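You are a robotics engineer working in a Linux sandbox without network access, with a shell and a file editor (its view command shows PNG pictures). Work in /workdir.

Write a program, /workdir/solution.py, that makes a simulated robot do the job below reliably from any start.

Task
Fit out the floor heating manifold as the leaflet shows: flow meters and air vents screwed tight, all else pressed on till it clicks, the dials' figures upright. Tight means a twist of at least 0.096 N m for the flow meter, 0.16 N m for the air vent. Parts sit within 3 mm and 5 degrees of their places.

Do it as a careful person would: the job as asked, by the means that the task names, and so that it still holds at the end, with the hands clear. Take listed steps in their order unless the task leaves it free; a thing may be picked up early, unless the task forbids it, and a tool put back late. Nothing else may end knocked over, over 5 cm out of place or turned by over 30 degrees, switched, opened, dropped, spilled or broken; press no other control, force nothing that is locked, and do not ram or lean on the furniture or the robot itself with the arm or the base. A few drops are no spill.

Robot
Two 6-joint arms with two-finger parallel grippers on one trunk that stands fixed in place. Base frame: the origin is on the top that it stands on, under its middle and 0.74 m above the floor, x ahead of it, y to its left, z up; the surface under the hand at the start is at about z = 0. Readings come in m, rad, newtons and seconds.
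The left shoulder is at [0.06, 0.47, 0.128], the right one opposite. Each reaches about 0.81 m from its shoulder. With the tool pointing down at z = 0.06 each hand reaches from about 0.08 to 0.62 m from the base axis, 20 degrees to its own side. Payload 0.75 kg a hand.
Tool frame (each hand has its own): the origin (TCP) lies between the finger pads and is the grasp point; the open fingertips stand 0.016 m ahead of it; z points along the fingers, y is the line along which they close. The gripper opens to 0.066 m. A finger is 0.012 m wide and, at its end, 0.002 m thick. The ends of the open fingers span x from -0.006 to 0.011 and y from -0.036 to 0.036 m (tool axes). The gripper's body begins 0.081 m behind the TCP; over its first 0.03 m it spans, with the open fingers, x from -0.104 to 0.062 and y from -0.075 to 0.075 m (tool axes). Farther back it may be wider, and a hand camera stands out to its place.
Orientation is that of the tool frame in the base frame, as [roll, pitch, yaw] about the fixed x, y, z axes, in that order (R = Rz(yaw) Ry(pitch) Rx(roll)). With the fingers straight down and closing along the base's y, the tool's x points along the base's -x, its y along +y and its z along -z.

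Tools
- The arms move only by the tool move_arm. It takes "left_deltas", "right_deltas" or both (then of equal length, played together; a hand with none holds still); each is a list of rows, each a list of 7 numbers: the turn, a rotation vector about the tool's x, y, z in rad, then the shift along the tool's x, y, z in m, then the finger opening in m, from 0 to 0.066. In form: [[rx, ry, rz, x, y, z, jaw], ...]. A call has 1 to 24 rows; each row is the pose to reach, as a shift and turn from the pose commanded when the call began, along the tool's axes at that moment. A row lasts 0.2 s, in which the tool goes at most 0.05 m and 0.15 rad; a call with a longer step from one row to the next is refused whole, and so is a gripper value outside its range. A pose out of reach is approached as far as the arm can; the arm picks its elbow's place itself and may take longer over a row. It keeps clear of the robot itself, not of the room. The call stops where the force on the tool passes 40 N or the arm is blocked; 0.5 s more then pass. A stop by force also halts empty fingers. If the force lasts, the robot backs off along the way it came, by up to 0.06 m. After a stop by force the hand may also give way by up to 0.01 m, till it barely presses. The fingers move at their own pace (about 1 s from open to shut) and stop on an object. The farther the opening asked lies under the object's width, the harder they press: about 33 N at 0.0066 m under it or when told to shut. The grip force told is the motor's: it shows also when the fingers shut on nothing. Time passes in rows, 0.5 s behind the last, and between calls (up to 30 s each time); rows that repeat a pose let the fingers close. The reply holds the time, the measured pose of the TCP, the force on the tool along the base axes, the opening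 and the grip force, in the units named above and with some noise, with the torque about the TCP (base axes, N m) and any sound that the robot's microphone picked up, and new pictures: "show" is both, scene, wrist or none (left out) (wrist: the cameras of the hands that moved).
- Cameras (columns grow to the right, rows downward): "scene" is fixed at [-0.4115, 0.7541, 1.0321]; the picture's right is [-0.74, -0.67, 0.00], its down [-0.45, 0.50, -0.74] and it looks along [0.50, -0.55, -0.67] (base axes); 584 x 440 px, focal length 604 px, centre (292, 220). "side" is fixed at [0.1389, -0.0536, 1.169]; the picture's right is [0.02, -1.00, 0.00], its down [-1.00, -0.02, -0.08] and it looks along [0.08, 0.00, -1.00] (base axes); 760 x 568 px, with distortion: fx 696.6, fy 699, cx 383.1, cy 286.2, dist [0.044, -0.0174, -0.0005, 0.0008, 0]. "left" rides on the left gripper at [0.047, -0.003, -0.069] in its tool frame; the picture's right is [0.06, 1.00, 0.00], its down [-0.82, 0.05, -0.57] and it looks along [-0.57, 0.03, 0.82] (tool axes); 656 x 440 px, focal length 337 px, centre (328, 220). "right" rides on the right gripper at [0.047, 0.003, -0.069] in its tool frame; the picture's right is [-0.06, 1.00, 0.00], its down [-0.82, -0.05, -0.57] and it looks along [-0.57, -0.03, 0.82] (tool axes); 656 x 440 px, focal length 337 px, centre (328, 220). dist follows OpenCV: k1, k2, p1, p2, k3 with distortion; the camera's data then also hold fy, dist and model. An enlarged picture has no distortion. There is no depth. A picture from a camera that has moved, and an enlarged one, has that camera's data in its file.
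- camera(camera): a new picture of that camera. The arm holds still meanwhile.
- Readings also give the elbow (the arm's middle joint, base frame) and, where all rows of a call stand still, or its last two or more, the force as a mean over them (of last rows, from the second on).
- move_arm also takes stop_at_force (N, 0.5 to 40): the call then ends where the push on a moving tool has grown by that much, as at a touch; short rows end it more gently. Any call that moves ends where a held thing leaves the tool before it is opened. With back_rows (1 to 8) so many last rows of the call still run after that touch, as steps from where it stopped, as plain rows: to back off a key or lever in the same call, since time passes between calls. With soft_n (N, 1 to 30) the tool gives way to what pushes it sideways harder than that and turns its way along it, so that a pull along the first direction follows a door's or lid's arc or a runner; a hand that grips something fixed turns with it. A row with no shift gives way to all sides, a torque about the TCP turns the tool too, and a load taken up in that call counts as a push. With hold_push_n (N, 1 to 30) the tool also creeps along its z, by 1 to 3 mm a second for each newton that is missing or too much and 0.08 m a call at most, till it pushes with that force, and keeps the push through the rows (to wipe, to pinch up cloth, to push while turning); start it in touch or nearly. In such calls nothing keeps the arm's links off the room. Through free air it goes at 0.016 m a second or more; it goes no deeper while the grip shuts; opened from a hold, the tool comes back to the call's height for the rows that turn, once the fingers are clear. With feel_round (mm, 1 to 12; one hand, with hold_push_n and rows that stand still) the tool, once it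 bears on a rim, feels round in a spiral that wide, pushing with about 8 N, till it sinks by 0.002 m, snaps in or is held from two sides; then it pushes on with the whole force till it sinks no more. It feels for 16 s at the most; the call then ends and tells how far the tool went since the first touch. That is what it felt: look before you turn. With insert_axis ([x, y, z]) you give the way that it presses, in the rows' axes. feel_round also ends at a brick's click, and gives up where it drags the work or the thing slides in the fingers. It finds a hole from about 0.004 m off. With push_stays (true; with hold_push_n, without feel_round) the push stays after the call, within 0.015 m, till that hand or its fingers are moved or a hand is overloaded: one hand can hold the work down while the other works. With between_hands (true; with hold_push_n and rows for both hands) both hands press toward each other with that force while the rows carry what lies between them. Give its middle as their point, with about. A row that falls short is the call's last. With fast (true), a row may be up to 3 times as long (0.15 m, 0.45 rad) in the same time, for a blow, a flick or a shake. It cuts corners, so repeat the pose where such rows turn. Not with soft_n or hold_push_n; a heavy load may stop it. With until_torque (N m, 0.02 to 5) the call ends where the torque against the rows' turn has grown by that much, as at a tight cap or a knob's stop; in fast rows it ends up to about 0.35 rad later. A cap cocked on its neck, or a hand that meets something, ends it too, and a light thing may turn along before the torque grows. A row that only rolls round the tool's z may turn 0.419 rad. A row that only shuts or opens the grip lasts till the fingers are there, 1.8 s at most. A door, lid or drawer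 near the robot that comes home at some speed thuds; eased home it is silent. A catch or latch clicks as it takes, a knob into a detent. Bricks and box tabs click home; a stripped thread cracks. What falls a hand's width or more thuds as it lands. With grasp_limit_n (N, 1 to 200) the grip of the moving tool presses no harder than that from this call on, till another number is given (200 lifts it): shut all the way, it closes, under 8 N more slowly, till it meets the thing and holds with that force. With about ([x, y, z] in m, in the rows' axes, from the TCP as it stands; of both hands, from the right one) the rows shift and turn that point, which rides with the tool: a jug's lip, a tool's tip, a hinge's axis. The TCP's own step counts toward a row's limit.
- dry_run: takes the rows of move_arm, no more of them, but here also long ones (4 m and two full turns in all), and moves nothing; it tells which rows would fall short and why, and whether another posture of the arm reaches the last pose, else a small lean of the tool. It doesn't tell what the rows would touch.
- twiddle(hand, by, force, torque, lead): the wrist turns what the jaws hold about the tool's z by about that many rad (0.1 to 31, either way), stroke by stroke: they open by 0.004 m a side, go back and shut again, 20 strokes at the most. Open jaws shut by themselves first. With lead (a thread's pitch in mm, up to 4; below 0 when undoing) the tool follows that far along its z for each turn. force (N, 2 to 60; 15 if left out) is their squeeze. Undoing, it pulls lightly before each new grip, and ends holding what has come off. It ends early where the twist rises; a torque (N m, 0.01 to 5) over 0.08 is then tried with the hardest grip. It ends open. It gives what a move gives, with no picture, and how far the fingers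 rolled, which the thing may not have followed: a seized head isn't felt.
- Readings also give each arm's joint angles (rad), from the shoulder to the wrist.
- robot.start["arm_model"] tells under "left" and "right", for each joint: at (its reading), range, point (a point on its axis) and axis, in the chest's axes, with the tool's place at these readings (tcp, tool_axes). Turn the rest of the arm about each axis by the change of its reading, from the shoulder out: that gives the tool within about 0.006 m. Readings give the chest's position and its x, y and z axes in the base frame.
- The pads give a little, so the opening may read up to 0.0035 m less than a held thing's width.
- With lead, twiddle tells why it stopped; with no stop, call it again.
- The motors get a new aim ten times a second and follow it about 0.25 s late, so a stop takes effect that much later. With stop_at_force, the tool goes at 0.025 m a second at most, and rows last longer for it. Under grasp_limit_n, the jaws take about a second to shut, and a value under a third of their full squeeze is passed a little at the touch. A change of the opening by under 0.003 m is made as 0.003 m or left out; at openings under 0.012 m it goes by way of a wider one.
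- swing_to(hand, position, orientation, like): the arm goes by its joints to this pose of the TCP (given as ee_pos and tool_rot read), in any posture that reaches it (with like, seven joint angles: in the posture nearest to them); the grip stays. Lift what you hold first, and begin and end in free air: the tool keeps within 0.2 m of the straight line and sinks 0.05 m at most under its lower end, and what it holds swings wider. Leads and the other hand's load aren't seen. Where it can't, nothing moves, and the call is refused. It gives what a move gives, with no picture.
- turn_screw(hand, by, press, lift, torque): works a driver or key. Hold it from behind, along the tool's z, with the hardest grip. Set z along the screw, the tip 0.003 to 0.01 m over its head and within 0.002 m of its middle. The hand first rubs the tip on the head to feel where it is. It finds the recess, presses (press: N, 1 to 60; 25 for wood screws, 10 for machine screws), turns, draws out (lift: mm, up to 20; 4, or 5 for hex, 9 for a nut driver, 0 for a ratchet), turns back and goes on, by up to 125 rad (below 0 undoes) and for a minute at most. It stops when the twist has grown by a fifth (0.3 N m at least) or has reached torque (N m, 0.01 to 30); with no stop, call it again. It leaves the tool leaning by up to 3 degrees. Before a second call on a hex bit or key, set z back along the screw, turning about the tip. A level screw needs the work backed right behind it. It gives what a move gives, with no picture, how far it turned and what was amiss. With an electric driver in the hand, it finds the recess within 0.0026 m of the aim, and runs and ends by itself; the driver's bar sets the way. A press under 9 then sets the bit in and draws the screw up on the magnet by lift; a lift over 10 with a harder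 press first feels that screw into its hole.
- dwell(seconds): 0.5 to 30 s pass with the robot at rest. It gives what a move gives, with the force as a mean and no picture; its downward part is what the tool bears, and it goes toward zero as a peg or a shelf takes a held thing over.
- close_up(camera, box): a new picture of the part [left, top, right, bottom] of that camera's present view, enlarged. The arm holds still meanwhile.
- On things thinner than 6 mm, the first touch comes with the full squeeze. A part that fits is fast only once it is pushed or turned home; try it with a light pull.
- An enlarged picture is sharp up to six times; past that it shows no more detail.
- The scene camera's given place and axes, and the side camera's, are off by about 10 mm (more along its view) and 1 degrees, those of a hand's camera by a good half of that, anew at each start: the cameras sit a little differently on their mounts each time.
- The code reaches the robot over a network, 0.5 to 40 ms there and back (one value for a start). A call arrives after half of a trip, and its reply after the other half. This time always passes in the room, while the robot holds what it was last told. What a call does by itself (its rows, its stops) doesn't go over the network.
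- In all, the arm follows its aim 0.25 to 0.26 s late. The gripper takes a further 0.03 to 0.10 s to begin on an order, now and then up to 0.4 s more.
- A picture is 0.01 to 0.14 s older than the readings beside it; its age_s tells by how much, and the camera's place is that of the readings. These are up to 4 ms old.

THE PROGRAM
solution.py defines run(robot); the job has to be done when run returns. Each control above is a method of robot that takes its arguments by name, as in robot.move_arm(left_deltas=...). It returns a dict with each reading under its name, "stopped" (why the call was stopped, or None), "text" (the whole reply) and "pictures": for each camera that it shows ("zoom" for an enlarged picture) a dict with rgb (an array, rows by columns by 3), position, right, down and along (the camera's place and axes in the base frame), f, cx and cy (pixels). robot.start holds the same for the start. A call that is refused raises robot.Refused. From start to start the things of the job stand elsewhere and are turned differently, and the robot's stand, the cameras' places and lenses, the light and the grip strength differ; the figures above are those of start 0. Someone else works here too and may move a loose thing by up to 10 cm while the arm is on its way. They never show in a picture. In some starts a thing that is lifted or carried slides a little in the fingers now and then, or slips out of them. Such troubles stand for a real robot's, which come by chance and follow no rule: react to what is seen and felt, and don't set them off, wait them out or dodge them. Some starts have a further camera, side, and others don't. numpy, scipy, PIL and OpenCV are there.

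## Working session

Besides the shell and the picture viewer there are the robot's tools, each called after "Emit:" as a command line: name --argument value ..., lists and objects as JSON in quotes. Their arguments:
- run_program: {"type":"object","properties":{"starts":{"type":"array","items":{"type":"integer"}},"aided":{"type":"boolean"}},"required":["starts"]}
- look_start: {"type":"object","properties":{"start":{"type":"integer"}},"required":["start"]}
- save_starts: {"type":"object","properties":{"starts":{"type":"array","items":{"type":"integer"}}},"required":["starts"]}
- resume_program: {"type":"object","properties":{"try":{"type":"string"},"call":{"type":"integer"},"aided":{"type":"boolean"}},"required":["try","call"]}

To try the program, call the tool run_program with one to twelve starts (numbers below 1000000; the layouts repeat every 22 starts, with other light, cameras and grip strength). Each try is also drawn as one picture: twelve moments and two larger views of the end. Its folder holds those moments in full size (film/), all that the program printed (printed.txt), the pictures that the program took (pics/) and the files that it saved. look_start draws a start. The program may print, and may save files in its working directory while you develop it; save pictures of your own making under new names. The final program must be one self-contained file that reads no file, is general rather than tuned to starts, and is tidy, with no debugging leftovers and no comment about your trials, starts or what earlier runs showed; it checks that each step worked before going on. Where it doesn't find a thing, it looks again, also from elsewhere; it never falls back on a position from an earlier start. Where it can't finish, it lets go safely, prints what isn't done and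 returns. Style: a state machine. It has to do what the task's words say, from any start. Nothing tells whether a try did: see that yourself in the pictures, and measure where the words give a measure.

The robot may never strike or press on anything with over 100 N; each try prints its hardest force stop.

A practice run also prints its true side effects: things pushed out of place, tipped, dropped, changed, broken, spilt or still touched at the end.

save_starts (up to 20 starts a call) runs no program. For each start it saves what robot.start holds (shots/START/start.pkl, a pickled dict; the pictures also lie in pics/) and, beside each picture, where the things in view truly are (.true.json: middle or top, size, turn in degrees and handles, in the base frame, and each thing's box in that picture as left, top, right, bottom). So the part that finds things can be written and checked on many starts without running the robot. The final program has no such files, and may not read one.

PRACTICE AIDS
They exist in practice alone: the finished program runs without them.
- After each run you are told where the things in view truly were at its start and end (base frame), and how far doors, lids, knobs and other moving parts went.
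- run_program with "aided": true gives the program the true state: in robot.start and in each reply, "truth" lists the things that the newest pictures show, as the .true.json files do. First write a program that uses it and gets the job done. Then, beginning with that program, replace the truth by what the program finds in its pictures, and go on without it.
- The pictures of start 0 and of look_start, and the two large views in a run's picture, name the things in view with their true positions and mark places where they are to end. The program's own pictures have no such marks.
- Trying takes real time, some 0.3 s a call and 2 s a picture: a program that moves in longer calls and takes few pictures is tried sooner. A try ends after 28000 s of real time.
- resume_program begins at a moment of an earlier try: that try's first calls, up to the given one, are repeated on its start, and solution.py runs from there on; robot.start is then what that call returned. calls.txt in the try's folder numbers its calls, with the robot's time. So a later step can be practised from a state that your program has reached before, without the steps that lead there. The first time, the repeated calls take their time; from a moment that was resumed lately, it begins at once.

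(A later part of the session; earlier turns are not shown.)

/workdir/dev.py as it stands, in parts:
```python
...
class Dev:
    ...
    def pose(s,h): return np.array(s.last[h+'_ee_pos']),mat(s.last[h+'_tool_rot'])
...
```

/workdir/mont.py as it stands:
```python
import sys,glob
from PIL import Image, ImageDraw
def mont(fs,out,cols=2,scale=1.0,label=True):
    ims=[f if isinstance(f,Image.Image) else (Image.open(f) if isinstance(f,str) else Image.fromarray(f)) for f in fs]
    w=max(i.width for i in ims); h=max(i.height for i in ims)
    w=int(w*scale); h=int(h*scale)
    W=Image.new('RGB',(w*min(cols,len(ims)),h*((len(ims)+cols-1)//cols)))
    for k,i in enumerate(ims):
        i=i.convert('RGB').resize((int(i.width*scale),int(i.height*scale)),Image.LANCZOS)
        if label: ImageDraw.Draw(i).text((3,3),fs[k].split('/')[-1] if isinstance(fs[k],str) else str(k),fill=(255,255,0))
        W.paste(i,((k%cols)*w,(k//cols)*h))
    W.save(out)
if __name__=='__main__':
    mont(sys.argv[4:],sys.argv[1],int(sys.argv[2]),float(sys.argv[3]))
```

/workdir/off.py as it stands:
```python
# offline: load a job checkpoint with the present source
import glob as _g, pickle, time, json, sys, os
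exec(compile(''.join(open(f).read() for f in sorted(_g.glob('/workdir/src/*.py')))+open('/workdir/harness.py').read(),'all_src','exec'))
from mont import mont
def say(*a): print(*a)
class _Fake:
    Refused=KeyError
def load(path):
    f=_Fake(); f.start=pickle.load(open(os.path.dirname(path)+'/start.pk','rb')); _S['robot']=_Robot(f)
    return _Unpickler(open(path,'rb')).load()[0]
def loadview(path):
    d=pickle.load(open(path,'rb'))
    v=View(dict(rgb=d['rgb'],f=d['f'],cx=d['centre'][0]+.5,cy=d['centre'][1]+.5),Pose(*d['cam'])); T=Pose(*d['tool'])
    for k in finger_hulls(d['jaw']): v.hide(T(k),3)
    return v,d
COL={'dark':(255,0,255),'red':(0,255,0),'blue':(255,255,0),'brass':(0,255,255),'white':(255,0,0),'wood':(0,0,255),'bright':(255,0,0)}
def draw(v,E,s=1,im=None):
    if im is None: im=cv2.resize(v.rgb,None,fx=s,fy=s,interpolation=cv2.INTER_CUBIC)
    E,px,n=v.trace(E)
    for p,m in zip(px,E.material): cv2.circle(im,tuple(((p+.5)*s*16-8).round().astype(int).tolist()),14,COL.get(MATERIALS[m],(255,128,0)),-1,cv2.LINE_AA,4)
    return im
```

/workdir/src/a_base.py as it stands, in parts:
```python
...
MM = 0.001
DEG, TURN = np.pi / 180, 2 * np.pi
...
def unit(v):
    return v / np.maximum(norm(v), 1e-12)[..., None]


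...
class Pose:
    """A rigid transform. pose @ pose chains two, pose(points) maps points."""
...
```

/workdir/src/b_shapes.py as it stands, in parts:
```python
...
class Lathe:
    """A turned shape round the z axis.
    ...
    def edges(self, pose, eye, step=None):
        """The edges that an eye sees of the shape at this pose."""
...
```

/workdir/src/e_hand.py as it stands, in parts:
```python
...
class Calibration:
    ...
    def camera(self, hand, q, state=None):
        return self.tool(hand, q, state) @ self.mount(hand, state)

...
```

```bash
cd /workdir && grep -n "air vent" runs/034_start7/dev.txt | cut -c1-260 | head -40; grep -n "!!" runs/034_start7/dev.txt | cut -c1-200; ls runs/034_start7 | grep -v "^[jov][0-9]" 
```

```text
9:30 #22     scan missing [1, 1, 2, 4, 3, 0, 1] interest 898 + ['red dial [163. 113.  18.] tilt 0 d7.4', 'air vent [ -7. 220.  15.] tilt 90 d9.8', 'flow meter [174. 203.  11.] tilt 96 d21.9', 'flow meter [-130.  269.   11.] tilt 96 d12.4'] - []
11:30 #22     scan missing [0, 0, 2, 3, 1, 0, 1] interest 750 + ['air vent [-70. 213.  15.] tilt 90 d6.4', 'flow meter [ 34. 421.  11.] tilt 96 d11.1'] - []
375:835 #627   pick ('left', 'air vent [ -8. 213.  15.] tilt 90 d3.3', 'lean -0 w62 relay', 'spin 130', 'score -0.2')
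378:843 #631     scan missing [0, 0, 0, 1, 1, 0, 0] interest 284 + ['air vent [-70. 215.  15.] tilt 90 d2.0'] - ['air vent [-73. 212.  15.] tilt 90 d2.1', 'locking collar [ 109. -305.    8.] tilt 0 d0.9']
380:843 #631   pick ('left', 'air vent [ -6. 215.  15.] tilt 90 d1.4', 'lean -0 w62 relay', 'spin 290', 'score -1.5')
394:884 #657     scan missing [0, 0, 0, 1, 1, 0, 0] interest 283 + ['air vent [-234.  108.   15.] tilt 90 d1.1'] - ['air vent [ -7. 214.  15.] tilt 90 d0.9']
396:884 #657   pick ('right', 'air vent [-234.  108.   15.] tilt 90 d1.1', 'lean 60 w30 ', 'spin 230', 'score 5.4')
410:906 #675     scan missing [0, 1, 0, 1, 1, 0, 0] interest 653 + [] - ['air vent [-231.  108.   15.] tilt 90 d0.8']
412:906 #675   pick ('left', 'air vent [-71. 214.  15.] tilt 90 d2.0', 'lean 72 w30 ', 'spin 180', 'score -3.9')
424:929 #690   pick ('left', 'air vent [-71. 215.  15.] tilt 90 d1.2', 'lean -0 w62 relay', 'spin 100', 'score -2.9')
427:936 #694     scan missing [0, 0, 0, 1, 1, 0, 0] interest 606 + ['air vent [-156.   63.   15.] tilt 90 d3.5'] - []
436:947 #704   pick ('right', 'air vent [-156.   63.   15.] tilt 90 d3.5', 'lean -60 w30 ', 'spin 0', 'score 5.2')
448:974 #722 INSERT air vent on the flow bar
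464:1063 #793 INSERT air vent on the flow bar
473:1098 #823     seated air vent on the flow bar True 0.79 140 [-0.2 -0.9 -0.  -0.1  0.8  4.6]
475:1098 #823 SCREW air vent on the flow bar
500:1170 #875     seated air vent on the flow bar True 0.69 143 [ 1.5  1.4  0.   0.1  1.1 -2.9]
502:1170 #875   pick ('left', 'air vent [-70. 213.  15.] tilt 90 d1.0', 'lean -75 w30 ', 'spin 0', 'score -3.9')
505:1178 #879     scan missing [0, 0, 0, 1, 1, 0, 0] interest 514 + [] - ['air vent [-159.   58.   15.] tilt 90 d0.8']
514:1189 #888   pick ('left', 'air vent [-70. 213.  15.] tilt 90 d1.0', 'lean -0 w62 relay', 'spin 290', 'score -2.5')
407:904 #671 !! Could not bring the part over its seat: stopped: stopped in row 8 (right hand): the held thing left the tool; the commanded pose is now the measured one.
419:926 #686 !! Could not take the part: stopped: stopped in row 4 (left hand): the force on the tool passed its limit at 42 N (the readings are from after the stop); the commanded pose is now the mea
431:944 #700 !! Could not take the part: the fingers met something.
509:1186 #884 !! Could not take the part: the fingers met something.
521:1212 #900 !! Could not take the part: the fingers met something.
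calls.txt
dev.txt
film
film.png
moves.pk
pics
printed.txt
solution.py
start.pk
```

```bash
cd /workdir && cat t57.py; cat src/d_xfind.py
```

```text
exec(open('worlds.py').read())
def lean(g): return np.arctan2(-g.pose.axis[0],-g.pose.axis[2])/DEG
for s in map(int,sys.argv[1:]):
    job=clean(s); room=job.room; t0=time.time(); out=[]
    if s==8: room.loose.append(METER.at_rest(np.array([.036,.2255,0]),95.5,0))
    for kind in dict.fromkeys(t.kind for t in room.seats):
        for seat in [t for t in room.seats if t.kind is kind]:
            if not any(p.kind is kind for p in room.loose): break
            t1=time.time(); C=Chooser(room,kind); p=C.choose()
            if not p: out.append('%s NONE %s'%(kind.name,[(q.middle*1e3).round() for q in room.loose if q.kind is kind])); room.loose=[q for q in room.loose if q.kind is not kind]; break
            if p.score<GOOD or p.relay: out.append('%s %s: %.1f %s l%.0f w%.0f %s (%.0fs)'%(kind.name[-6:],(p.part.middle*1e3).round().astype(int),p.score*1e3,p.arm.hand[0],lean(p.grip),p.grip.width*1e3,'R' if p.relay else '',time.time()-t1))
            room.loose.remove(p.part); t=(not p.relay and C.seat_for(p.arm,p.grip)[2]) or next(t for t in room.seats if t.kind is kind and not t.filled); t.filled=t.done=True
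        for t in room.seats:
            if t.kind is kind: t.filled=t.done=True
    print(s,'%.0fs'%(time.time()-t0),' | '.join(out),flush=True)


# ---------------------------------------------------------------- finding loose parts

# For each material, the mean and the spread of red over green, blue over green and brightness,
# all as logarithms and against the colour of the table ("bright").
COLOURS = np.array([
    [(-0.03, 0.07, -1.10), (0.055, 0.07, 0.38)],
    [(0.80, -0.06, -0.90), (0.24, 0.12, 0.50)],
    [(-0.45, 0.50, -0.30), (0.18, 0.18, 0.45)],
    [(0.20, -0.65, -0.45), (0.12, 0.22, 0.50)],
    [(-0.03, 0.085, 0.15), (0.04, 0.035, 0.30)],
    [(0.08, -0.17, 0.15), (0.055, 0.08, 0.25)],
    [(0.00, -0.01, -0.10), (0.025, 0.025, 0.28)]], np.float32)
DARK, WHITE, WOOD, TABLE = map(MATERIALS.index, ("dark", "white", "wood", "bright"))
TOPS = ((0.0, None), (BOARD_TOP * MM, Solids(BENCH_SOLIDS[:1])), (BLOCK_TOP * MM, Solids(BENCH_SOLIDS[1:2])))


def well_seen(points, eye):
    distance = norm(points - eye)
    return (distance < 0.5) & (eye[2] - points[..., 2] > 0.5 * distance)


def best_of(parts):
    return max(filter(None, parts), key=lambda part: part.merit, default=None)


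class Finder:
    """Finds loose parts in one view: by their colours first, and then by their edges."""

    def __init__(self, view, standing, on_table):
        """standing: the solids that are no loose parts. on_table(points): whether they lie where parts can be."""
        self.view, self.eye, self.standing = view, view.camera.p, Solids(standing)
        hand = view.hidden.copy()
        for hull in self.standing.hulls()[2:] + BENCH_CAPS:
            view.hide(hull, 3)
        self.blocked = view.hidden > 0
        for hull in self.standing.hulls()[:2]:
            view.hide(hull, 1)
        bare, view.hidden = view.hidden == 0, hand
        pixels = np.stack(np.meshgrid(*map(np.arange, view.size)), -1)[::4, ::4]
        points = view.on_level(pixels, 0)
        ground = cv2.resize((on_table(points) & well_seen(points, self.eye)).astype(np.uint8), view.size) > 0
        smooth = cv2.GaussianBlur(view.rgb.astype(np.float32), (0, 0), 0.8)
        table = bare & ground if (bare & ground).sum() > 5000 else hand == 0
        logs = np.log((smooth + 8) / (np.median(smooth[table][::7], 0) + 8))
        colour = logs @ np.float32([[1, 0, 1 / 3], [-1, -1, 1 / 3], [0, 1, 1 / 3]])
        odds = np.array([(1 + (((colour - mean) / spread) ** 2).sum(2) / 6) ** -4.5 / spread.prod() ** 0.7
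                         for mean, spread in COLOURS])
        self.odds = odds / odds.sum(0)
        self.odds[DARK] += self.odds[WHITE] * np.clip(0.7 - 4 * colour[..., 2], 0, 1)  # gloss on black
        self.seeds = (self.odds[WOOD] + self.odds[TABLE] < 0.3) & ground & ~self.blocked

    def edges_of(self, kind):
        def edges_at(pose):
            edges = kind.shape.edges(pose, self.eye)
            return edges[~self.standing.covers(edges.point, self.eye)]
        return edges_at

    def colour_match(self, part):
        """The share of the part that is in sight, and the share of that which has the part's colours."""
        points, materials, areas = part.kind.shape.seen_dots(part.pose, self.eye)
        pixels = self.view.project(points)
        seen = self.view.shows(pixels) & ~self.standing.covers(points, self.eye)
        odds = self.view.at(self.odds.transpose(1, 2, 0), pixels)[np.arange(len(points)), materials]
        return (areas * seen).sum() / (areas.sum() + 1e-9), (areas * seen * odds).sum() / ((areas * seen).sum() + 1e-9)

    def dropped(self, part, level):
        """The part slid along the line of sight till it lies on this level."""
        ray = part.middle - self.eye
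        return Part(part.kind, part.pose.shifted(ray * (level - part.lowest) / ray[2]))

    def refine(self, part, least_in_sight=0.35):
        """The part moved onto its edges, or None where it is not seen."""
        tips = part.propped or part.kind in DIALS and 0.1 < part.tilt < 1.2
        tipping = unit(np.cross(Z, part.pose.axis)) * tips
        spread = np.c_[np.diag([0.02, 0.02, 0.12, 4 * MM, 4 * MM, 1.5 * MM]), np.r_[0.1 * tipping, 0, 0, 0]]
        fit = self.view.fit(self.edges_of(part.kind), part.pose, part.middle, spread, (6, 6, 3) if tips else (6, 3))
        found = Part(part.kind, fit.pose)
        in_sight, match = self.colour_match(found)
        if in_sight < least_in_sight or match < 0.5 or fit.share < 0.45 or match + fit.share < 1.2:
            return None
        spin = part.pose.twist_to(fit.pose)[:3]
        pose = part.pose.turned(spin @ tipping * tipping, part.middle).turned(spin[2] * Z, part.middle)
        found = self.dropped(Part(part.kind, pose.shifted(found.middle - part.middle)), part.lowest)
        found.doubt = norm(found.middle - self.eye) ** 2 * 0.05 / in_sight ** 2
        if part.propped and part.kind not in DIALS and not -5 * MM < self.room_round(found) < 4 * MM:
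            return None
        found.merit = match * fit.share * in_sight ** 0.3 * found.likelihood
        return found

    def room_round(self, part):
        return self.standing.gaps(part.pose(part.kind.shape.dots[0][::3])).min()

    def again(self, part):
        """The part, if it is still about where it was."""
        reach = (10 * MM + part.doubt) * self.view.f / norm(part.middle - self.eye)
        found = [self.refine(part)]
        if not found[0] or found[0].merit < 0.6:
            for points, pixels in self.view.search(self.edges_of(part.kind)(part.pose), reach, keep=2):
                before, after = (self.view.on_level(where.mean(0), part.middle[2])
                                 for where in (self.view.project(points), pixels))
                found.append(self.refine(Part(part.kind, part.pose.shifted(after - before))))
        return best_of(found)

    def claim(self, part):
        """Takes the part's pixels out of the search."""
        outline = cv2.convexHull(self.view.project(part.pose(part.kind.shape.hull)).round().astype(np.int32))
        mask = cv2.fillConvexPoly(np.zeros(self.seeds.shape, np.uint8), outline, 1)
        self.blocked |= mask > 0
        self.seeds &= cv2.dilate(mask, np.ones((7, 7))) == 0

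    def guesses(self, seed, kinds):
        """The kinds and poses that best explain the colours round a pixel."""
        view, margin = self.view, 200
        evidence = np.where(self.blocked, 0, 1.7 * self.odds[:WOOD] - 0.7 + 0.5 * self.odds[WOOD])
        evidence = np.pad(evidence, ((0, 0), (margin, margin), (margin, margin)))
        steps = np.arange(-27, 28, 3) * MM
        shifts = np.array([(x, y, 0) for x in steps for y in steps if math.hypot(x, y) < 28 * MM])
        odds, guesses = self.odds[:WOOD, seed[1], seed[0]], []
        for kind in kinds:
            if odds[kind.shape.dots[2]].max() < 0.5 * odds.max():
                continue
            for tilt in kind.rests:
                middle = view.on_level(seed, kind.at_rest(Z, tilt, 0).middle[2])
                slides = np.rint(view.project(middle + shifts) - view.project(middle)).astype(int)
                best = (0, kind, None)
                for bearing in np.arange(0, 180 if kind.two_way else 360, 18 if tilt % 180 else 360) * DEG:
                    pose = kind.at_rest(middle, tilt, bearing).pose
                    points, materials, areas = kind.shape.seen_dots(pose, self.eye, 2)
                    pixels = np.rint(view.project(points)).astype(int) + slides[:, None] + margin
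                    pixels = np.clip(pixels, 0, view.size + 2 * margin - 1)
                    scores = evidence[materials, pixels[..., 1], pixels[..., 0]] @ areas
                    if scores.max() > best[0]:
                        best = (scores.max(), kind, pose.shifted(shifts[scores.argmax()]))
                guesses.append(best)
        guesses.sort(key=lambda guess: -guess[0])
        return [Part(kind, pose) for score, kind, pose in guesses[:4] if score > max(3, 0.55 * guesses[0][0])]

    def lies(self, part):
        """The ways for a part to lie that seem much the same to the camera: on any top, or propped on its edge."""
        for level, top in TOPS:
            there = self.dropped(part, level)
            carried = top is None or top.gaps(there.middle[None] * (1, 1, 0)).min() < 0
            if carried and self.room_round(there) > -6 * MM:
                yield there
        if part.kind in (METER, VENT) and part.tilt > 1 and self.room_round(part) < -2 * MM:
            tipping = unit(np.cross(Z, part.pose.axis))
            for angle in np.outer(np.arange(8, 37, 4), (-1, 1)).ravel() * DEG:
                there = self.dropped(Part(part.kind, part.pose.turned(angle * tipping, part.middle)), 0)
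                if self.room_round(there) > -2 * MM:
                    yield there
                    break

    def new_parts(self, kinds):
        """The parts of these kinds among the pixels not yet claimed."""
        parts = []
        for _ in range(24):
            thick = cv2.GaussianBlur(self.seeds.astype(np.float32), (0, 0), 3) * self.seeds
            seed = np.array(np.unravel_index(thick.argmax(), thick.shape))[::-1]
            if thick.max() < 0.4:
                break
            found = best_of(self.refine(there, 0.5) for guess in self.guesses(seed, kinds) for there in self.lies(guess))
            found = found if found and found.merit > 0.42 else None
            if found:
                parts.append(found)
                self.claim(found)
            radius = (4 if found else 14) * MM * self.view.f / norm(self.view.on_level(seed, 0.02) - self.eye)
            self.seeds &= cv2.circle(np.ones(thick.shape, np.uint8), seed.tolist(), int(radius) + 1, 0, -1) > 0
        return parts


def find_leaflet(views):
    """The leaflet's pose, as the one at which its border is most clearly brighter inside than outside."""
    def votes(poses):
        total = np.zeros(len(poses))
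        sides = [np.array([pose(LEAFLET_BORDER.point + side * LEAFLET_BORDER.out) for pose in poses]) for side in (-gap, gap)]
        for view in views:
            hand = view.hidden.copy()
            for hull in BENCH.hulls():
                view.hide(hull, 2)
            inside, outside = (view.project(side) for side in sides)
            grey = cv2.GaussianBlur(view.smooth[..., 2], (0, 0), 1.0)
            step = np.clip(view.at(grey, inside) - view.at(grey, outside), -0.12, 0.12) - 0.03
            total += (step * view.shows(inside) * view.shows(outside)).sum(1)
            view.hidden = hand
        return total

    best, span = np.array([0.24, 0, 0]), np.array([0.09, 0.1, 10 * DEG])
    for counts, gap in (((21, 23, 11), 7 * MM), ((9, 9, 9), 3 * MM)):
        grid = np.stack(np.meshgrid(*map(np.linspace, best - span, best + span, counts)), -1).reshape(-1, 3)
        scores = votes([Pose([x, y, 0], about_z(angle)) for x, y, angle in grid])
        best, span = grid[scores.argmax()], 2.4 * span / (np.array(counts) - 1)
    return Pose([*best[:2], 0], about_z(best[2]))


def read_dial(view, pose):
    """A dial's pose, turned about its axis till its x is the top of its figures, or None if they are not clear.

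    Its face has a tick every 15 degrees up to 120 either side of the top, and a figure or the unit every 60.
    """
    angles = np.arange(360) * DEG
    radial = np.c_[np.cos(angles), np.sin(angles), 0 * angles]

    def ink(inner, outer):
        pixels = view.project(pose(np.linspace(inner, outer, 9)[:, None, None] * MM * radial + RED_DIAL.shape.top * Z))
        red = cv2.remap(view.smooth[..., 0], pixels.astype(np.float32), None, cv2.INTER_LINEAR).mean(0)
        shown = view.shows(pixels).all(0)
        return -np.log(red + 0.01), shown

    def match(values, shown, pattern, width):
        def circular(a, b):
            return np.fft.irfft(np.fft.rfft(a) * np.conj(np.fft.rfft(b)), 360)
        window = np.exp(-0.5 * (wrap(angles) / width) ** 2)
        ripple = (values - circular(values * shown, window) / (circular(shown, window) + 1e-6)) * shown
        return circular(ripple, pattern) / (norm(ripple) * np.sqrt(circular(shown, pattern ** 2).clip(1)) + 1e-9)

    ticks = match(*ink(13.6, 15.4), np.cos(24 * angles) * np.sign(126 * DEG - np.abs(wrap(angles))), 8 * DEG)
    figures = match(*ink(7.5, 12), np.cos(6 * angles), 30 * DEG)
    scores = ticks + 0.5 * figures
    best = scores.argmax()
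    rival = scores[np.abs(wrap(angles - angles[best])) > 10 * DEG].max()
    if ticks[best] < 0.35 or scores[best] - rival < 0.08:
        return None
    before, here, after = ticks[np.arange(best - 1, best + 2) % 360]
    return pose @ Pose(R=about_z((best + np.clip(0.5 * (before - after) / min(before - 2 * here + after, -1e-6), -1, 1)) * DEG))
```

```bash
cd /workdir && sed -n 396,432p runs/034_start7/dev.txt | cut -c1-250; ls runs/034_start7/o08[78]* runs/034_start7/o068* runs/034_start7/o069*; python3 mont.py v/a.png 2 1.0 runs/034_start7/o0879_scan.jpg runs/034_start7/o0694_scan.jpg
```

```text
884 #657   pick ('right', 'air vent [-234.  108.   15.] tilt 90 d1.1', 'lean 60 w30 ', 'spin 230', 'score 5.4')
884 #657 APPROACH 
893 #661     look r free
893 #661     scan missing [0, 0, 0, 1, 1, 0, 0] interest 283 + [] - []
893 #661 GRASP 
895 #664     look r free
898 #666       line z 22.4 [ 0.1 -0.1 -0.8] F [0.4 1.3 0.7]
901 #670     look r free
901 #670     held True 0.67/0.75 107 slid [-0.3 -2.2 -1.5 -1.4  1.7 -3. ] mid [-2.7  0.1 11.7] lean 59.7 -1.1 jaw 28.6
901 #670 CARRY 
904 #671       ! move_arm ['heard: thud', 'stopped in row 8 (right hand): the held thing left the tool; the commanded pose is now the measured one']
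904 #671 !! Could not bring the part over its seat: stopped: stopped in row 8 (right hand): the held thing left the tool; the commanded pose is now the measured one.
904 #671 RECOVER 
906 #675     look r free
906 #675     scan missing [0, 1, 0, 1, 1, 0, 0] interest 653 + [] - ['air vent [-231.  108.   15.] tilt 90 d0.8']
906 #675 PLAN 
906 #675   pick ('left', 'air vent [-71. 214.  15.] tilt 90 d2.0', 'lean 72 w30 ', 'spin 180', 'score -3.9')
906 #675 APPROACH 
919 #680     look l 0.88 136 [-0.1 -0.  -0.  -0.7 -0.6 -0.3]
919 #680     scan missing [0, 1, 0, 1, 1, 0, 0] interest 645 + [] - []
919 #680 GRASP 
923 #683     look l free
926 #686       ! move_arm ['stopped in row 4 (left hand): the force on the tool passed its limit at 42 N (the readings are from after the stop); the commanded pose is now the measured one']
926 #686 !! Could not take the part: stopped: stopped in row 4 (left hand): the force on the tool passed its limit at 42 N (the readings are from after the stop); the commanded pose is now the measured one.
926 #686 RECOVER 
929 #690     look l 0.78 246 [-0.  -0.1 -0.   0.   0.   0.3]
929 #690     scan missing [0, 1, 0, 1, 1, 0, 0] interest 640 + [] - []
929 #690 PLAN 
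929 #690   pick ('left', 'air vent [-71. 215.  15.] tilt 90 d1.2', 'lean -0 w62 relay', 'spin 100', 'score -2.9')
929 #690 APPROACH 
936 #694     look l 0.86 118 [-0.1 -0.   0.1 -0.  -0.2 -0.3]
936 #694     scan missing [0, 0, 0, 1, 1, 0, 0] interest 606 + ['air vent [-156.   63.   15.] tilt 90 d3.5'] - []
936 #694 GRASP 
940 #697     look l free
944 #700       line z 28.5 [ 2.6 -0.5  4.5] F [-1.5  5.4 15.4]
944 #700 !! Could not take the part: the fingers met something.
944 #700 RECOVER 
runs/034_start7/o0680_scan.jpg
runs/034_start7/o0690_scan.jpg
runs/034_start7/o0694_scan.jpg
runs/034_start7/o0875_seated.jpg
runs/034_start7/o0879_scan.jpg
runs/034_start7/o0888_scan.jpg
```

View /workdir/v/a.png

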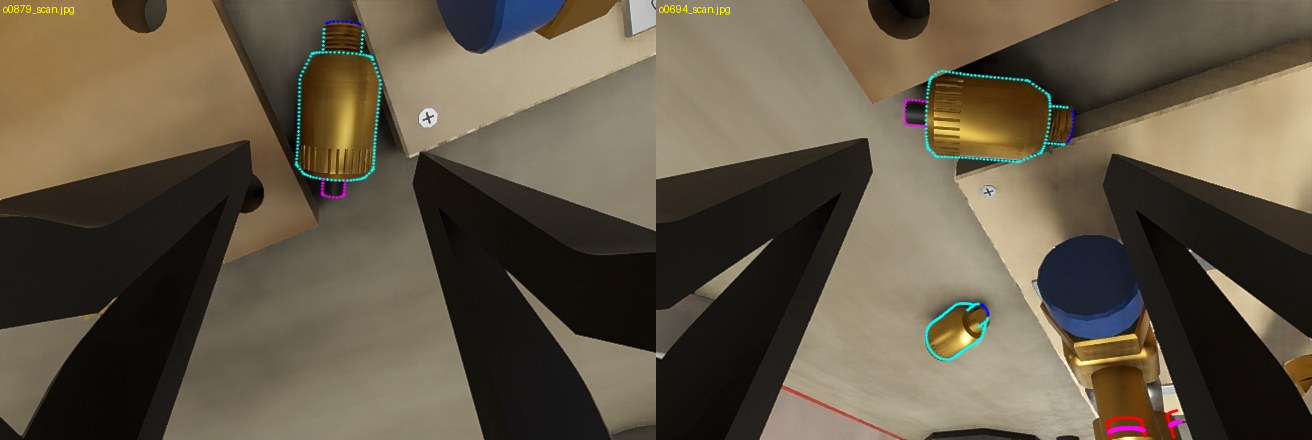

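```bash
cd /workdir && cat worlds.py; sed -n 380,394p runs/034_start7/dev.txt | cut -c1-200; (python3 t57.py 0 1 2 3 4 5 6 7 8 9 10 > /tmp/a.txt 2>&1 &) ; python3 t57.py 11 12 13 14 15 16 17 18 19 20 21 > /tmp/b.txt 2>&1; sleep 20; cat /tmp/a.txt /tmp/b.txt
```

```text
exec(open('off.py').read())
def say(*a): pass
W={int(f.split('start')[1].split('/')[0]):f for f in sorted(_g.glob('runs/0*/world.pk'))}
def world(s):
    job=load(W[s]); room=job.room; room.seats=leaflet_seats()
    keep=[]
    for k in KINDS: keep+=sorted((p for p in room.loose if p.kind is k),key=lambda p:-p.merit)[:k.count]
    room.loose=keep
    for a in room.arms: a.q=REST.copy()
    return job
def lean(g): return np.arctan2(-g.axis[0],-g.axis[2])/DEG
# worlds with true poses for listed kinds
def truth(s):
    T={}
    for f in _g.glob('shots/%d/pics/*.true.json'%s):
        for t in json.load(open(f))['things']: T[(t['name'],tuple(t['centre']))]=t
    return list(T.values())
def clean(s):
    job=load(W[s]); room=job.room; room.seats=leaflet_seats(); Bi=room.calibration.bench().inv
    for a in room.arms: a.q=REST.copy()
    keep=[]; T=[(next(k for k in KINDS if k.name==t['name']),Bi(t['centre']),t) for t in truth(s)]
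    near=lambda k,c:min((p for p in room.loose if p.kind is k),key=lambda p:norm(p.middle-c),default=None)
    off=np.median([near(k,c).middle-c for k,c,t in T if near(k,c)],0)*(1,1,0)
    for k,c,t in T:
        p=near(k,c+off)
        if p and norm(p.middle-c-off)<.016 and abs(p.tilt/DEG-t.get('tilt',0))%180<25: keep.append(p)
        elif t.get('tilt',0)<5: keep.append(k.at_rest(c+off,0,0))
        else: print('   (lost',k.name,(c+off)*1e3,t.get('tilt'),')')
    for k in (VENT,*DIALS): keep+=[p for p in sorted((p for p in room.loose if p.kind is k and abs(p.middle[1])<.6),key=lambda p:-p.merit)[:k.count]]
    room.loose=keep; return job
843 #631   pick ('left', 'air vent [ -6. 215.  15.] tilt 90 d1.4', 'lean -0 w62 relay', 'spin 290', 'score -1.5')
843 #631 APPROACH 
851 #634     look l 0.98 119 [ 0.   0.2 -0.  -0.9 -0.3 -0.9]
851 #634     scan missing [0, 0, 0, 1, 1, 0, 0] interest 283 + [] - []
851 #634 GRASP 
857 #637     look l free
864 #642       line z 26.9 [0.9 1.1 0.8] F [-1.4  3.1  0.8]
868 #646     look l free
868 #646     held True 0.72/0.66 126 slid [ 0.3 -0.4 -0.4 -0.  -0.1  0.1] mid [ 2.1 -0.1 13.7] lean -67.4 89.7 jaw 61.2
868 #646 SET_DOWN 
877 #650     look l free
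877 #650     held True 0.81/0.86 127 slid [ 0.5  0.   0.2  0.1 -0.5 -0.3] mid [ 2.5  0.  14.7] lean 78.5 89.9 jaw 61.2
880 #652       line z 28.9 [ 1.9 -0.3  0.3] F [0.  1.2 6.8]
884 #657     look l free
884 #657     scan missing [0, 0, 0, 1, 1, 0, 0] interest 283 + ['air vent [-234.  108.   15.] tilt 90 d1.1'] - ['air vent [ -7. 214.  15.] tilt 90 d0.9']
0 4s  meter [125 164  11]: 1.8 l l-85 w16  (1s) |  meter [-139   53   11]: 0.9 r l85 w16  (0s) |  meter [-62 208  11]: 3.6 l l-0 w62 R (1s) | r vent [ 32 213  15]: -1.2 l l-0 w62 R (1s)
1 3s  meter [-156  123   11]: 1.6 l l-85 w16  (1s) |  meter [-176  374   11]: 5.9 l l85 w16 R (1s) |  meter [-99 219  11]: 2.8 l l-90 w16 R (1s) | r vent [131 405  15]: 6.0 l l-72 w30 R (0s)
2 3s  meter [145 -13  11]: 1.1 r l-85 w16  (1s) |  meter [-134   24   11]: 1.1 r l85 w16  (0s) |  meter [173 279  11]: 2.8 l l-0 w62 R (1s) | r vent [-131  295   21]: 1.2 r l60 w30  (0s) | r vent [227 344  15]: 4.1 l l-85 w30 R (0s)
3 4s  meter [124  56  11]: 0.7 l l-72 w16  (1s) |  meter [-131   61   11]: 2.7 l l-110 w16 R (1s) |  meter [216 237  11]: 3.3 l l-110 w16 R (1s) |  meter [191 126  11]: 3.0 l l-110 w16 R (0s) | collar [ 145 -209    8]: 6.0 r l-0 w33 R (0s) | r vent [-102  370   15]: 5.2 l l-100 w14 R (0s)
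4 6s  meter [135 112  11]: 2.8 l l-90 w16 R (1s) |  meter [-306  296   11]: 4.2 l l130 w16 R (1s) |  meter [ 69 208  11]: 3.3 l l-0 w62 R (1s) | collar [144   1   8]: 1.9 l l-15 w33  (0s) | collar [ 153 -116    8]: 5.7 r l-0 w33 R (0s) | r vent [-116  112   15]: 3.1 r l-100 w14 R (1s) | tuator [ 328 -306   26]: 3.3 r l-135 w44 R (0s)
5 3s  meter [-110  -35   20]: 0.6 r l-72 w16  (0s) |  meter [223 376  11]: 5.9 l l-110 w16 R (0s) | r vent [188 274  15]: 3.2 l l-72 w30 R (1s) | r vent [-125  357   15]: 5.7 l l-100 w14 R (1s) | e dial [ 43 218  15]: 1.7 l l-65 w40  (0s)
6 5s  meter [-85 212  11]: 2.5 l l-90 w16 R (1s) |  meter [136 -30  11]: 2.9 r l-110 w16 R (1s) | r vent [168 178  15]: 5.9 l l-110 w30 R (1s) | e dial [101 147  18]: 4.9 l l-48 w40 R (1s)
7 5s  meter [-137   33   11]: 2.8 r l-110 w16 R (1s) |  meter [176 204  11]: 5.4 l l-110 w16 R (1s) |  meter [-130  268   11]: 0.9 l l-110 w16 R (1s) | r vent [ -7 214  15]: 1.4 l l-0 w62 R (1s) | r vent [-71 214  17]: -2.5 l l-75 w30  (1s)
   (lost flow meter [ 36.1 227.8  10.3] 96 )
   (lost flow meter [-113.2    5.6   19.3] 65 )
8 3s  meter [-129  330   11]: 1.8 l l-110 w16 R (1s) |  meter [ 36 226  11]: -1.2 l l-0 w62 R (1s) | collar [182 -70   8]: 1.7 r l-42 w33  (0s) | r vent [119 382  15]: 2.4 l l-110 w30 R (1s)
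9 1s  meter [-133  106   11]: 5.6 r l-110 w16 R (0s) | r vent [  2 394  15]: 3.5 l l-60 w30 R (0s)
10 3s  meter [169  85  11]: -0.8 r l-130 w16 R (1s) | r vent [131 408  15]: 1.5 l l72 w30  (0s) | tuator [ 308 -379   26]: 3.3 r l-135 w44 R (1s) | e dial [119 159  18]: 4.9 l l-22 w40 R (1s)
11 2s  meter [-147  136   11]: 6.0 l l-110 w16 R (0s) | r vent [ 99 218  15]: 5.0 l l-0 w62 R (1s) | r vent [129 158  15]: 2.8 l l75 w30 R (0s)
12 4s  meter [127  67  11]: 2.7 l l-110 w16 R (1s) |  meter [ 54 209  11]: 2.4 l l-0 w62 R (1s) | collar [ 178 -220    8]: 5.9 r l-0 w33 R (0s) | r vent [139 180  15]: 5.5 l l-110 w30 R (1s)
13 1s  meter [168 137  11]: 5.5 l l-85 w16 R (0s) | r vent [-174  356   15]: 4.4 l l85 w30 R (0s)
14 3s  meter [-118  -60   18]: 1.7 r l-85 w16  (1s) |  meter [-57 390  11]: 1.1 l l-72 w16  (0s) |  meter [-18 224  11]: 2.2 l l-0 w62 R (1s) | r vent [-141  305   15]: 3.6 l l-60 w30 R (1s) | r vent [144  78  15]: 0.1 r l60 w30  (0s)
15 3s  meter [-146  109   11]: 0.7 l l85 w16  (1s) |  meter [-144    3   11]: 5.6 r l-110 w16 R (1s) |  meter [110 187  11]: 0.2 l l-0 w62 R (1s) | r vent [166 414  15]: 5.4 l l-60 w30 R (0s)
16 4s  meter [111 188  11]: 2.6 l l-0 w62 R (2s) |  meter [118 -44  11]: 1.0 r l-130 w16 R (1s)
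17 6s  meter [181 291  11]: 2.4 l l-110 w16 R (1s) |  meter [144 178  11]: 5.6 l l-110 w16 R (1s) |  meter [-115  377   11]: 3.6 l l-90 w16 R (2s) |  meter [-36 218  11]: -1.2 l l-90 w16 R (1s) | collar [ 157 -185    8]: 6.0 r l-0 w33 R (0s) | tuator [-124 -467   26]: 6.0 r l15 w44 R (0s)
18 5s  meter [-73 216  11]: 0.6 l l85 w16  (1s) |  meter [196  55  11]: 4.9 r l-110 w16 R (1s) |  meter [-177  150   11]: 2.2 r l90 w16 R (2s) | r vent [  7 391  15]: 4.0 l l-72 w30 R (1s)
19 3s r vent [-122  137   15]: 1.5 r l75 w30  (1s) | r vent [-26 213  15]: 1.6 l l-0 w62 R (1s) | e dial [117  94  18]: -1.1 r l23 w40 R (1s)
20 3s  meter [183 165  11]: 2.5 l l90 w16 R (1s) |  meter [ 67 224  11]: -2.6 l l-0 w62 R (1s) | r vent [-18 397  15]: 3.4 l l-72 w30 R (0s)
21 4s  meter [-128  269   11]: 3.0 l l-130 w16 R (2s) |  meter [ 88 218  11]: -1.9 l l-0 w62 R (1s) | r vent [-10 219  15]: 1.9 l l-0 w62 R (1s)
```

```bash
cd /workdir && grep -n "INSERT air vent" runs/034_start1/dev.txt | head -3; awk '/INSERT air vent/{c++} c>=1' runs/034_start1/dev.txt | grep -v "turn \|look" | cut -c1-200 | head -50; grep -h -A12 "INSERT air vent" runs/034_start*/dev.txt | grep -A1 "held" | grep sink | awk '{print $0}' | sed 's/.*rim/rim/' | cut -c1-22 | tr '\n' ';'; echo; grep -h -A12 "INSERT flow" runs/034_start*/dev.txt | grep -A1 "held" | grep sink | sed 's/.*depth//' | awk '{printf "%s ",$1}'
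```

```text
361:926 #669 INSERT air vent on the return bar
430:1093 #781 INSERT air vent on the flow bar
932 #675     held True 0.66/0.68 111 slid [-0.9 -1.  -0.   0.7 -0.7 -0.2] mid [5.3 0.1 8.8] lean -60.5 -0.0 jaw 28.8
941 #680       sink off [3.8 3.2] rim +0.0 depth 0.1 at [2. 2.] F [-0.2  0.1  4.4]
953 #688       sink off [0. 0.] rim -0.1 depth 5.4 at [ 0.1 -0.2] F [-6.  10.3  9.2]
953 #688 RELEASE 
958 #691 CHECK 
959 #693 PLAN 
959 #693     strokes left lean 0 angle 0
959 #693     strokes right lean 0 angle 330
1024 #733 CHECK 
1024 #735 PLAN 
1024 #735   pick None
1024 #735 SEARCH 
1031 #739     scan missing [0, 0, 0, 0, 1, 0, 0] interest 492 + ['air vent [131. 406.  15.] tilt 90 d5.8'] - ['air vent [ -3. 416.  15.] tilt 90 d0.9']
1031 #739 PLAN 
1031 #739   pick ('left', 'air vent [131. 406.  15.] tilt 90 d5.8', 'lean -72 w30 relay', 'spin 0', 'score 6.0')
1031 #739 APPROACH 
1037 #742     scan missing [0, 0, 0, 0, 1, 0, 0] interest 486 + [] - []
1037 #742 GRASP 
1052 #750       line z 21.4 [-1.3  1.  -1.7] F [ 3.1 -1.   1.2]
1055 #754     held True 0.83/0.81 112 slid [-0.3 -1.4 -0.1 -0.1  0.1 -0.9] mid [ 2.7 -0.   6.1] lean -71.9 -0.3 jaw 28.8
1055 #754 SET_DOWN 
1060 #757     held True 0.87/0.84 112 slid [ 0.  -1.  -0.  -0.   0.  -0.7] mid [ 2.6 -0.   6.2] lean -71.8 -0.3 jaw 28.8
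1063 #759       line z 20.0 [-1.1  1.  -1.1] F [ 0.3 -0.5  1.1]
1067 #764     scan missing [0, 0, 0, 0, 1, 0, 0] interest 484 + ['air vent [-236.   79.   15.] tilt 90 d0.8'] - ['air vent [132. 406.  15.] tilt 90 d0.9']
1067 #764 PLAN 
1067 #764   pick ('right', 'air vent [-236.   79.   15.] tilt 90 d0.8', 'lean 60 w30 ', 'spin 180', 'score 5.4')
1067 #764 APPROACH 
1076 #768     scan missing [0, 0, 0, 0, 1, 0, 0] interest 483 + [] - []
1076 #768 GRASP 
1081 #773       line z 22.4 [0.2 0.4 0.2] F [1.  1.1 2.2]
1084 #777     held True 0.64/0.77 103 slid [ 0. -0.  0. -0. -0. -0.] mid [-4.7 -0.1 12.3] lean 56.9 -0.4 jaw 28.4
1084 #777 CARRY 
1093 #781     held True 0.48/0.59 104 slid [-2.5  1.  -5.7 -0.7 -2.6  1.4] mid [-4.3 -0.2 12.3] lean 56.9 -0.2 jaw 28.4
1093 #781 INSERT air vent on the flow bar
1099 #787     held True 0.51/0.60 107 slid [-2.1  4.4 -5.7 -3.2 -2.4  2.5] mid [-4.2 -0.3 12.4] lean 56.9 -0.3 jaw 28.4
1103 #790       sink off [2.5 4.3] rim +0.0 depth 3.4 at [2.4 4.9] F [6.  1.9 4.4]
1112 #797       sink off [-2.5 -4.3] rim +0.0 depth 3.6 at [-3.  -4.4] F [ 6.6  0.5 10.8]
1121 #805       sink off [0. 0.] rim +0.0 depth 4.3 at [-0.9  0.9] F [ 0.  -3.1 10.5]
1121 #805 RELEASE 
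1123 #807       ! move_arm ['heard: thud']
1125 #808 CHECK 
1125 #810     seated air vent on the flow bar False 0.26 146 [-2.5  0.7 -0.   2.3  1.9 -1.4]
1127 #813     seated air vent on the flow bar False 0.34 141 [-5.4  4.4 -0.1  2.3  1.3  3. ]
1127 #813 PLAN 
1127 #813   pick None
1127 #813 SEARCH 
1130 #816     scan missing [0, 1, 0, 0, 1, 0, 0] interest 523 + [] - ['air vent [-236.   78.   15.] tilt 90 d0.8']
1130 #816 PLAN 
1130 #816   pick None
1130 #816 SEARCH 
rim +0.0 depth -0.5 at;rim +0.0 depth 0.2 at ;rim +0.0 depth 0.1 at ;rim +0.0 depth 3.4 at ;rim +0.0 depth 0.1 at ;rim +0.0 depth -0.0 at;rim +0.0 depth -0.3 at;rim +0.0 depth 0.3 at ;rim +0.0 depth 0.4 at ;rim +0.0 depth 1.3 at ;rim +0.0 depth -1.0 at;rim +0.0 depth -0.4 at;rim +0.0 depth -0.3 at;rim +0.0 depth 0.5 at ;rim +0.0 depth 2.2 at ;rim +0.0 depth 0.2 at ;rim +0.0 depth 0.2 at ;rim +0.0 depth -0.2 at;rim +0.0 depth 0.0 at ;rim +0.0 depth -0.1 at;rim +0.0 depth -0.6 at;rim +0.0 depth -0.1 at;rim +0.0 depth -0.3 at;rim +0.0 depth -0.1 at;rim +0.0 depth 0.2 at ;rim +0.0 depth -0.0 at;
0.3 0.4 -0.0 0.4 0.3 0.1 0.1 -0.7 0.8 -0.6 -0.4 -0.8 -0.0 -0.4 -0.3 0.0 2.0 4.6 -0.5 -0.7 -0.6 0.3 -0.3 -0.1 0.8 0.0 -0.1 -0.0 -0.2 -0.5 -1.4 -0.4 -1.0 -0.3 -0.2 -0.5 -0.1 0.5 1.0 -0.5 -0.1 -0.2 -1.8 -0.3 -0.4 0.5 -0.3 -0.1 0.0 
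```

```bash
cd /workdir && cat > t69.py <<'E'
exec(open('off.py').read())
def model(r38,r50,z50=50,rt=13,zt=53):
    return Lathe((0, 0, "brass"), (6.2, 0, "brass", "wood"), (6.9, 1, "brass"), (6.9, 10, "brass"), (11, 10, "brass"),
                  (15, 18, "brass"), (r38, 38, "brass"), (r50, z50, "brass"), (rt, zt, "brass"), (4.5, zt, "dark"),
                  (4.5, 62, "dark"), (0, 62, None))
V=[]
for f in sorted(_g.glob('runs/034_start*/v*.pk')):
    d=pickle.load(open(f,'rb'))
    if d['held'] and d['held'][0]=='air vent' and d['state'] in('INSERT','GRASP'): V.append(f)
print(len(V))
for name,m in (('now',model(15,15.5)),('15.2',model(15,15.2)),('15',model(15,15)),('15.2/51',model(15,15.2,51)),('15.2/49',model(15,15.2,49))):
    out=[]
    for f in V:
        v,d=loadview(f); T=Pose(*d['tool']); P=T@Pose(*d['held'][1:])
        sp=np.kron(np.eye(2),T.R)@np.diag(np.r_[np.array([1.5,8,1.5])*DEG,np.array([5,.8,5])*MM])
        fit=v.fit(lambda p:m.edges(p,v.camera.p),P,P(m.middle),sp,(6,3,3))
        ray=unit(P(m.middle)-v.camera.p)
        out.append((abs(ray@P.axis),fit.share,(fit.pose(m.middle)-P(m.middle))@ray*1e3))
    o=np.array(out); e=o[:,0]>.8
    print(name,'end-on n%d share %.3f depth %.2f sd %.2f'%(e.sum(),o[e,1].mean(),np.median(o[e,2]),o[e,2].std()),'| side share %.3f depth %.2f sd %.2f'%(o[~e,1].mean(),np.median(o[~e,2]),o[~e,2].std()))
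E
python3 t69.py; python3 mont.py v/a.png 2 1.0 runs/034_start1/o0777_held.jpg runs/034_start1/o0787_held.jpg
```

```text
71
now end-on n11 share 0.655 depth 1.21 sd 1.76 | side share 0.780 depth 0.76 sd 1.20
15.2 end-on n11 share 0.709 depth 1.08 sd 2.16 | side share 0.776 depth 0.72 sd 1.22
15 end-on n11 share 0.715 depth 1.16 sd 2.22 | side share 0.767 depth 0.60 sd 1.27
15.2/51 end-on n11 share 0.659 depth 2.14 sd 1.34 | side share 0.742 depth 0.84 sd 1.27
15.2/49 end-on n11 share 0.710 depth 1.20 sd 2.28 | side share 0.771 depth 0.59 sd 1.27
```

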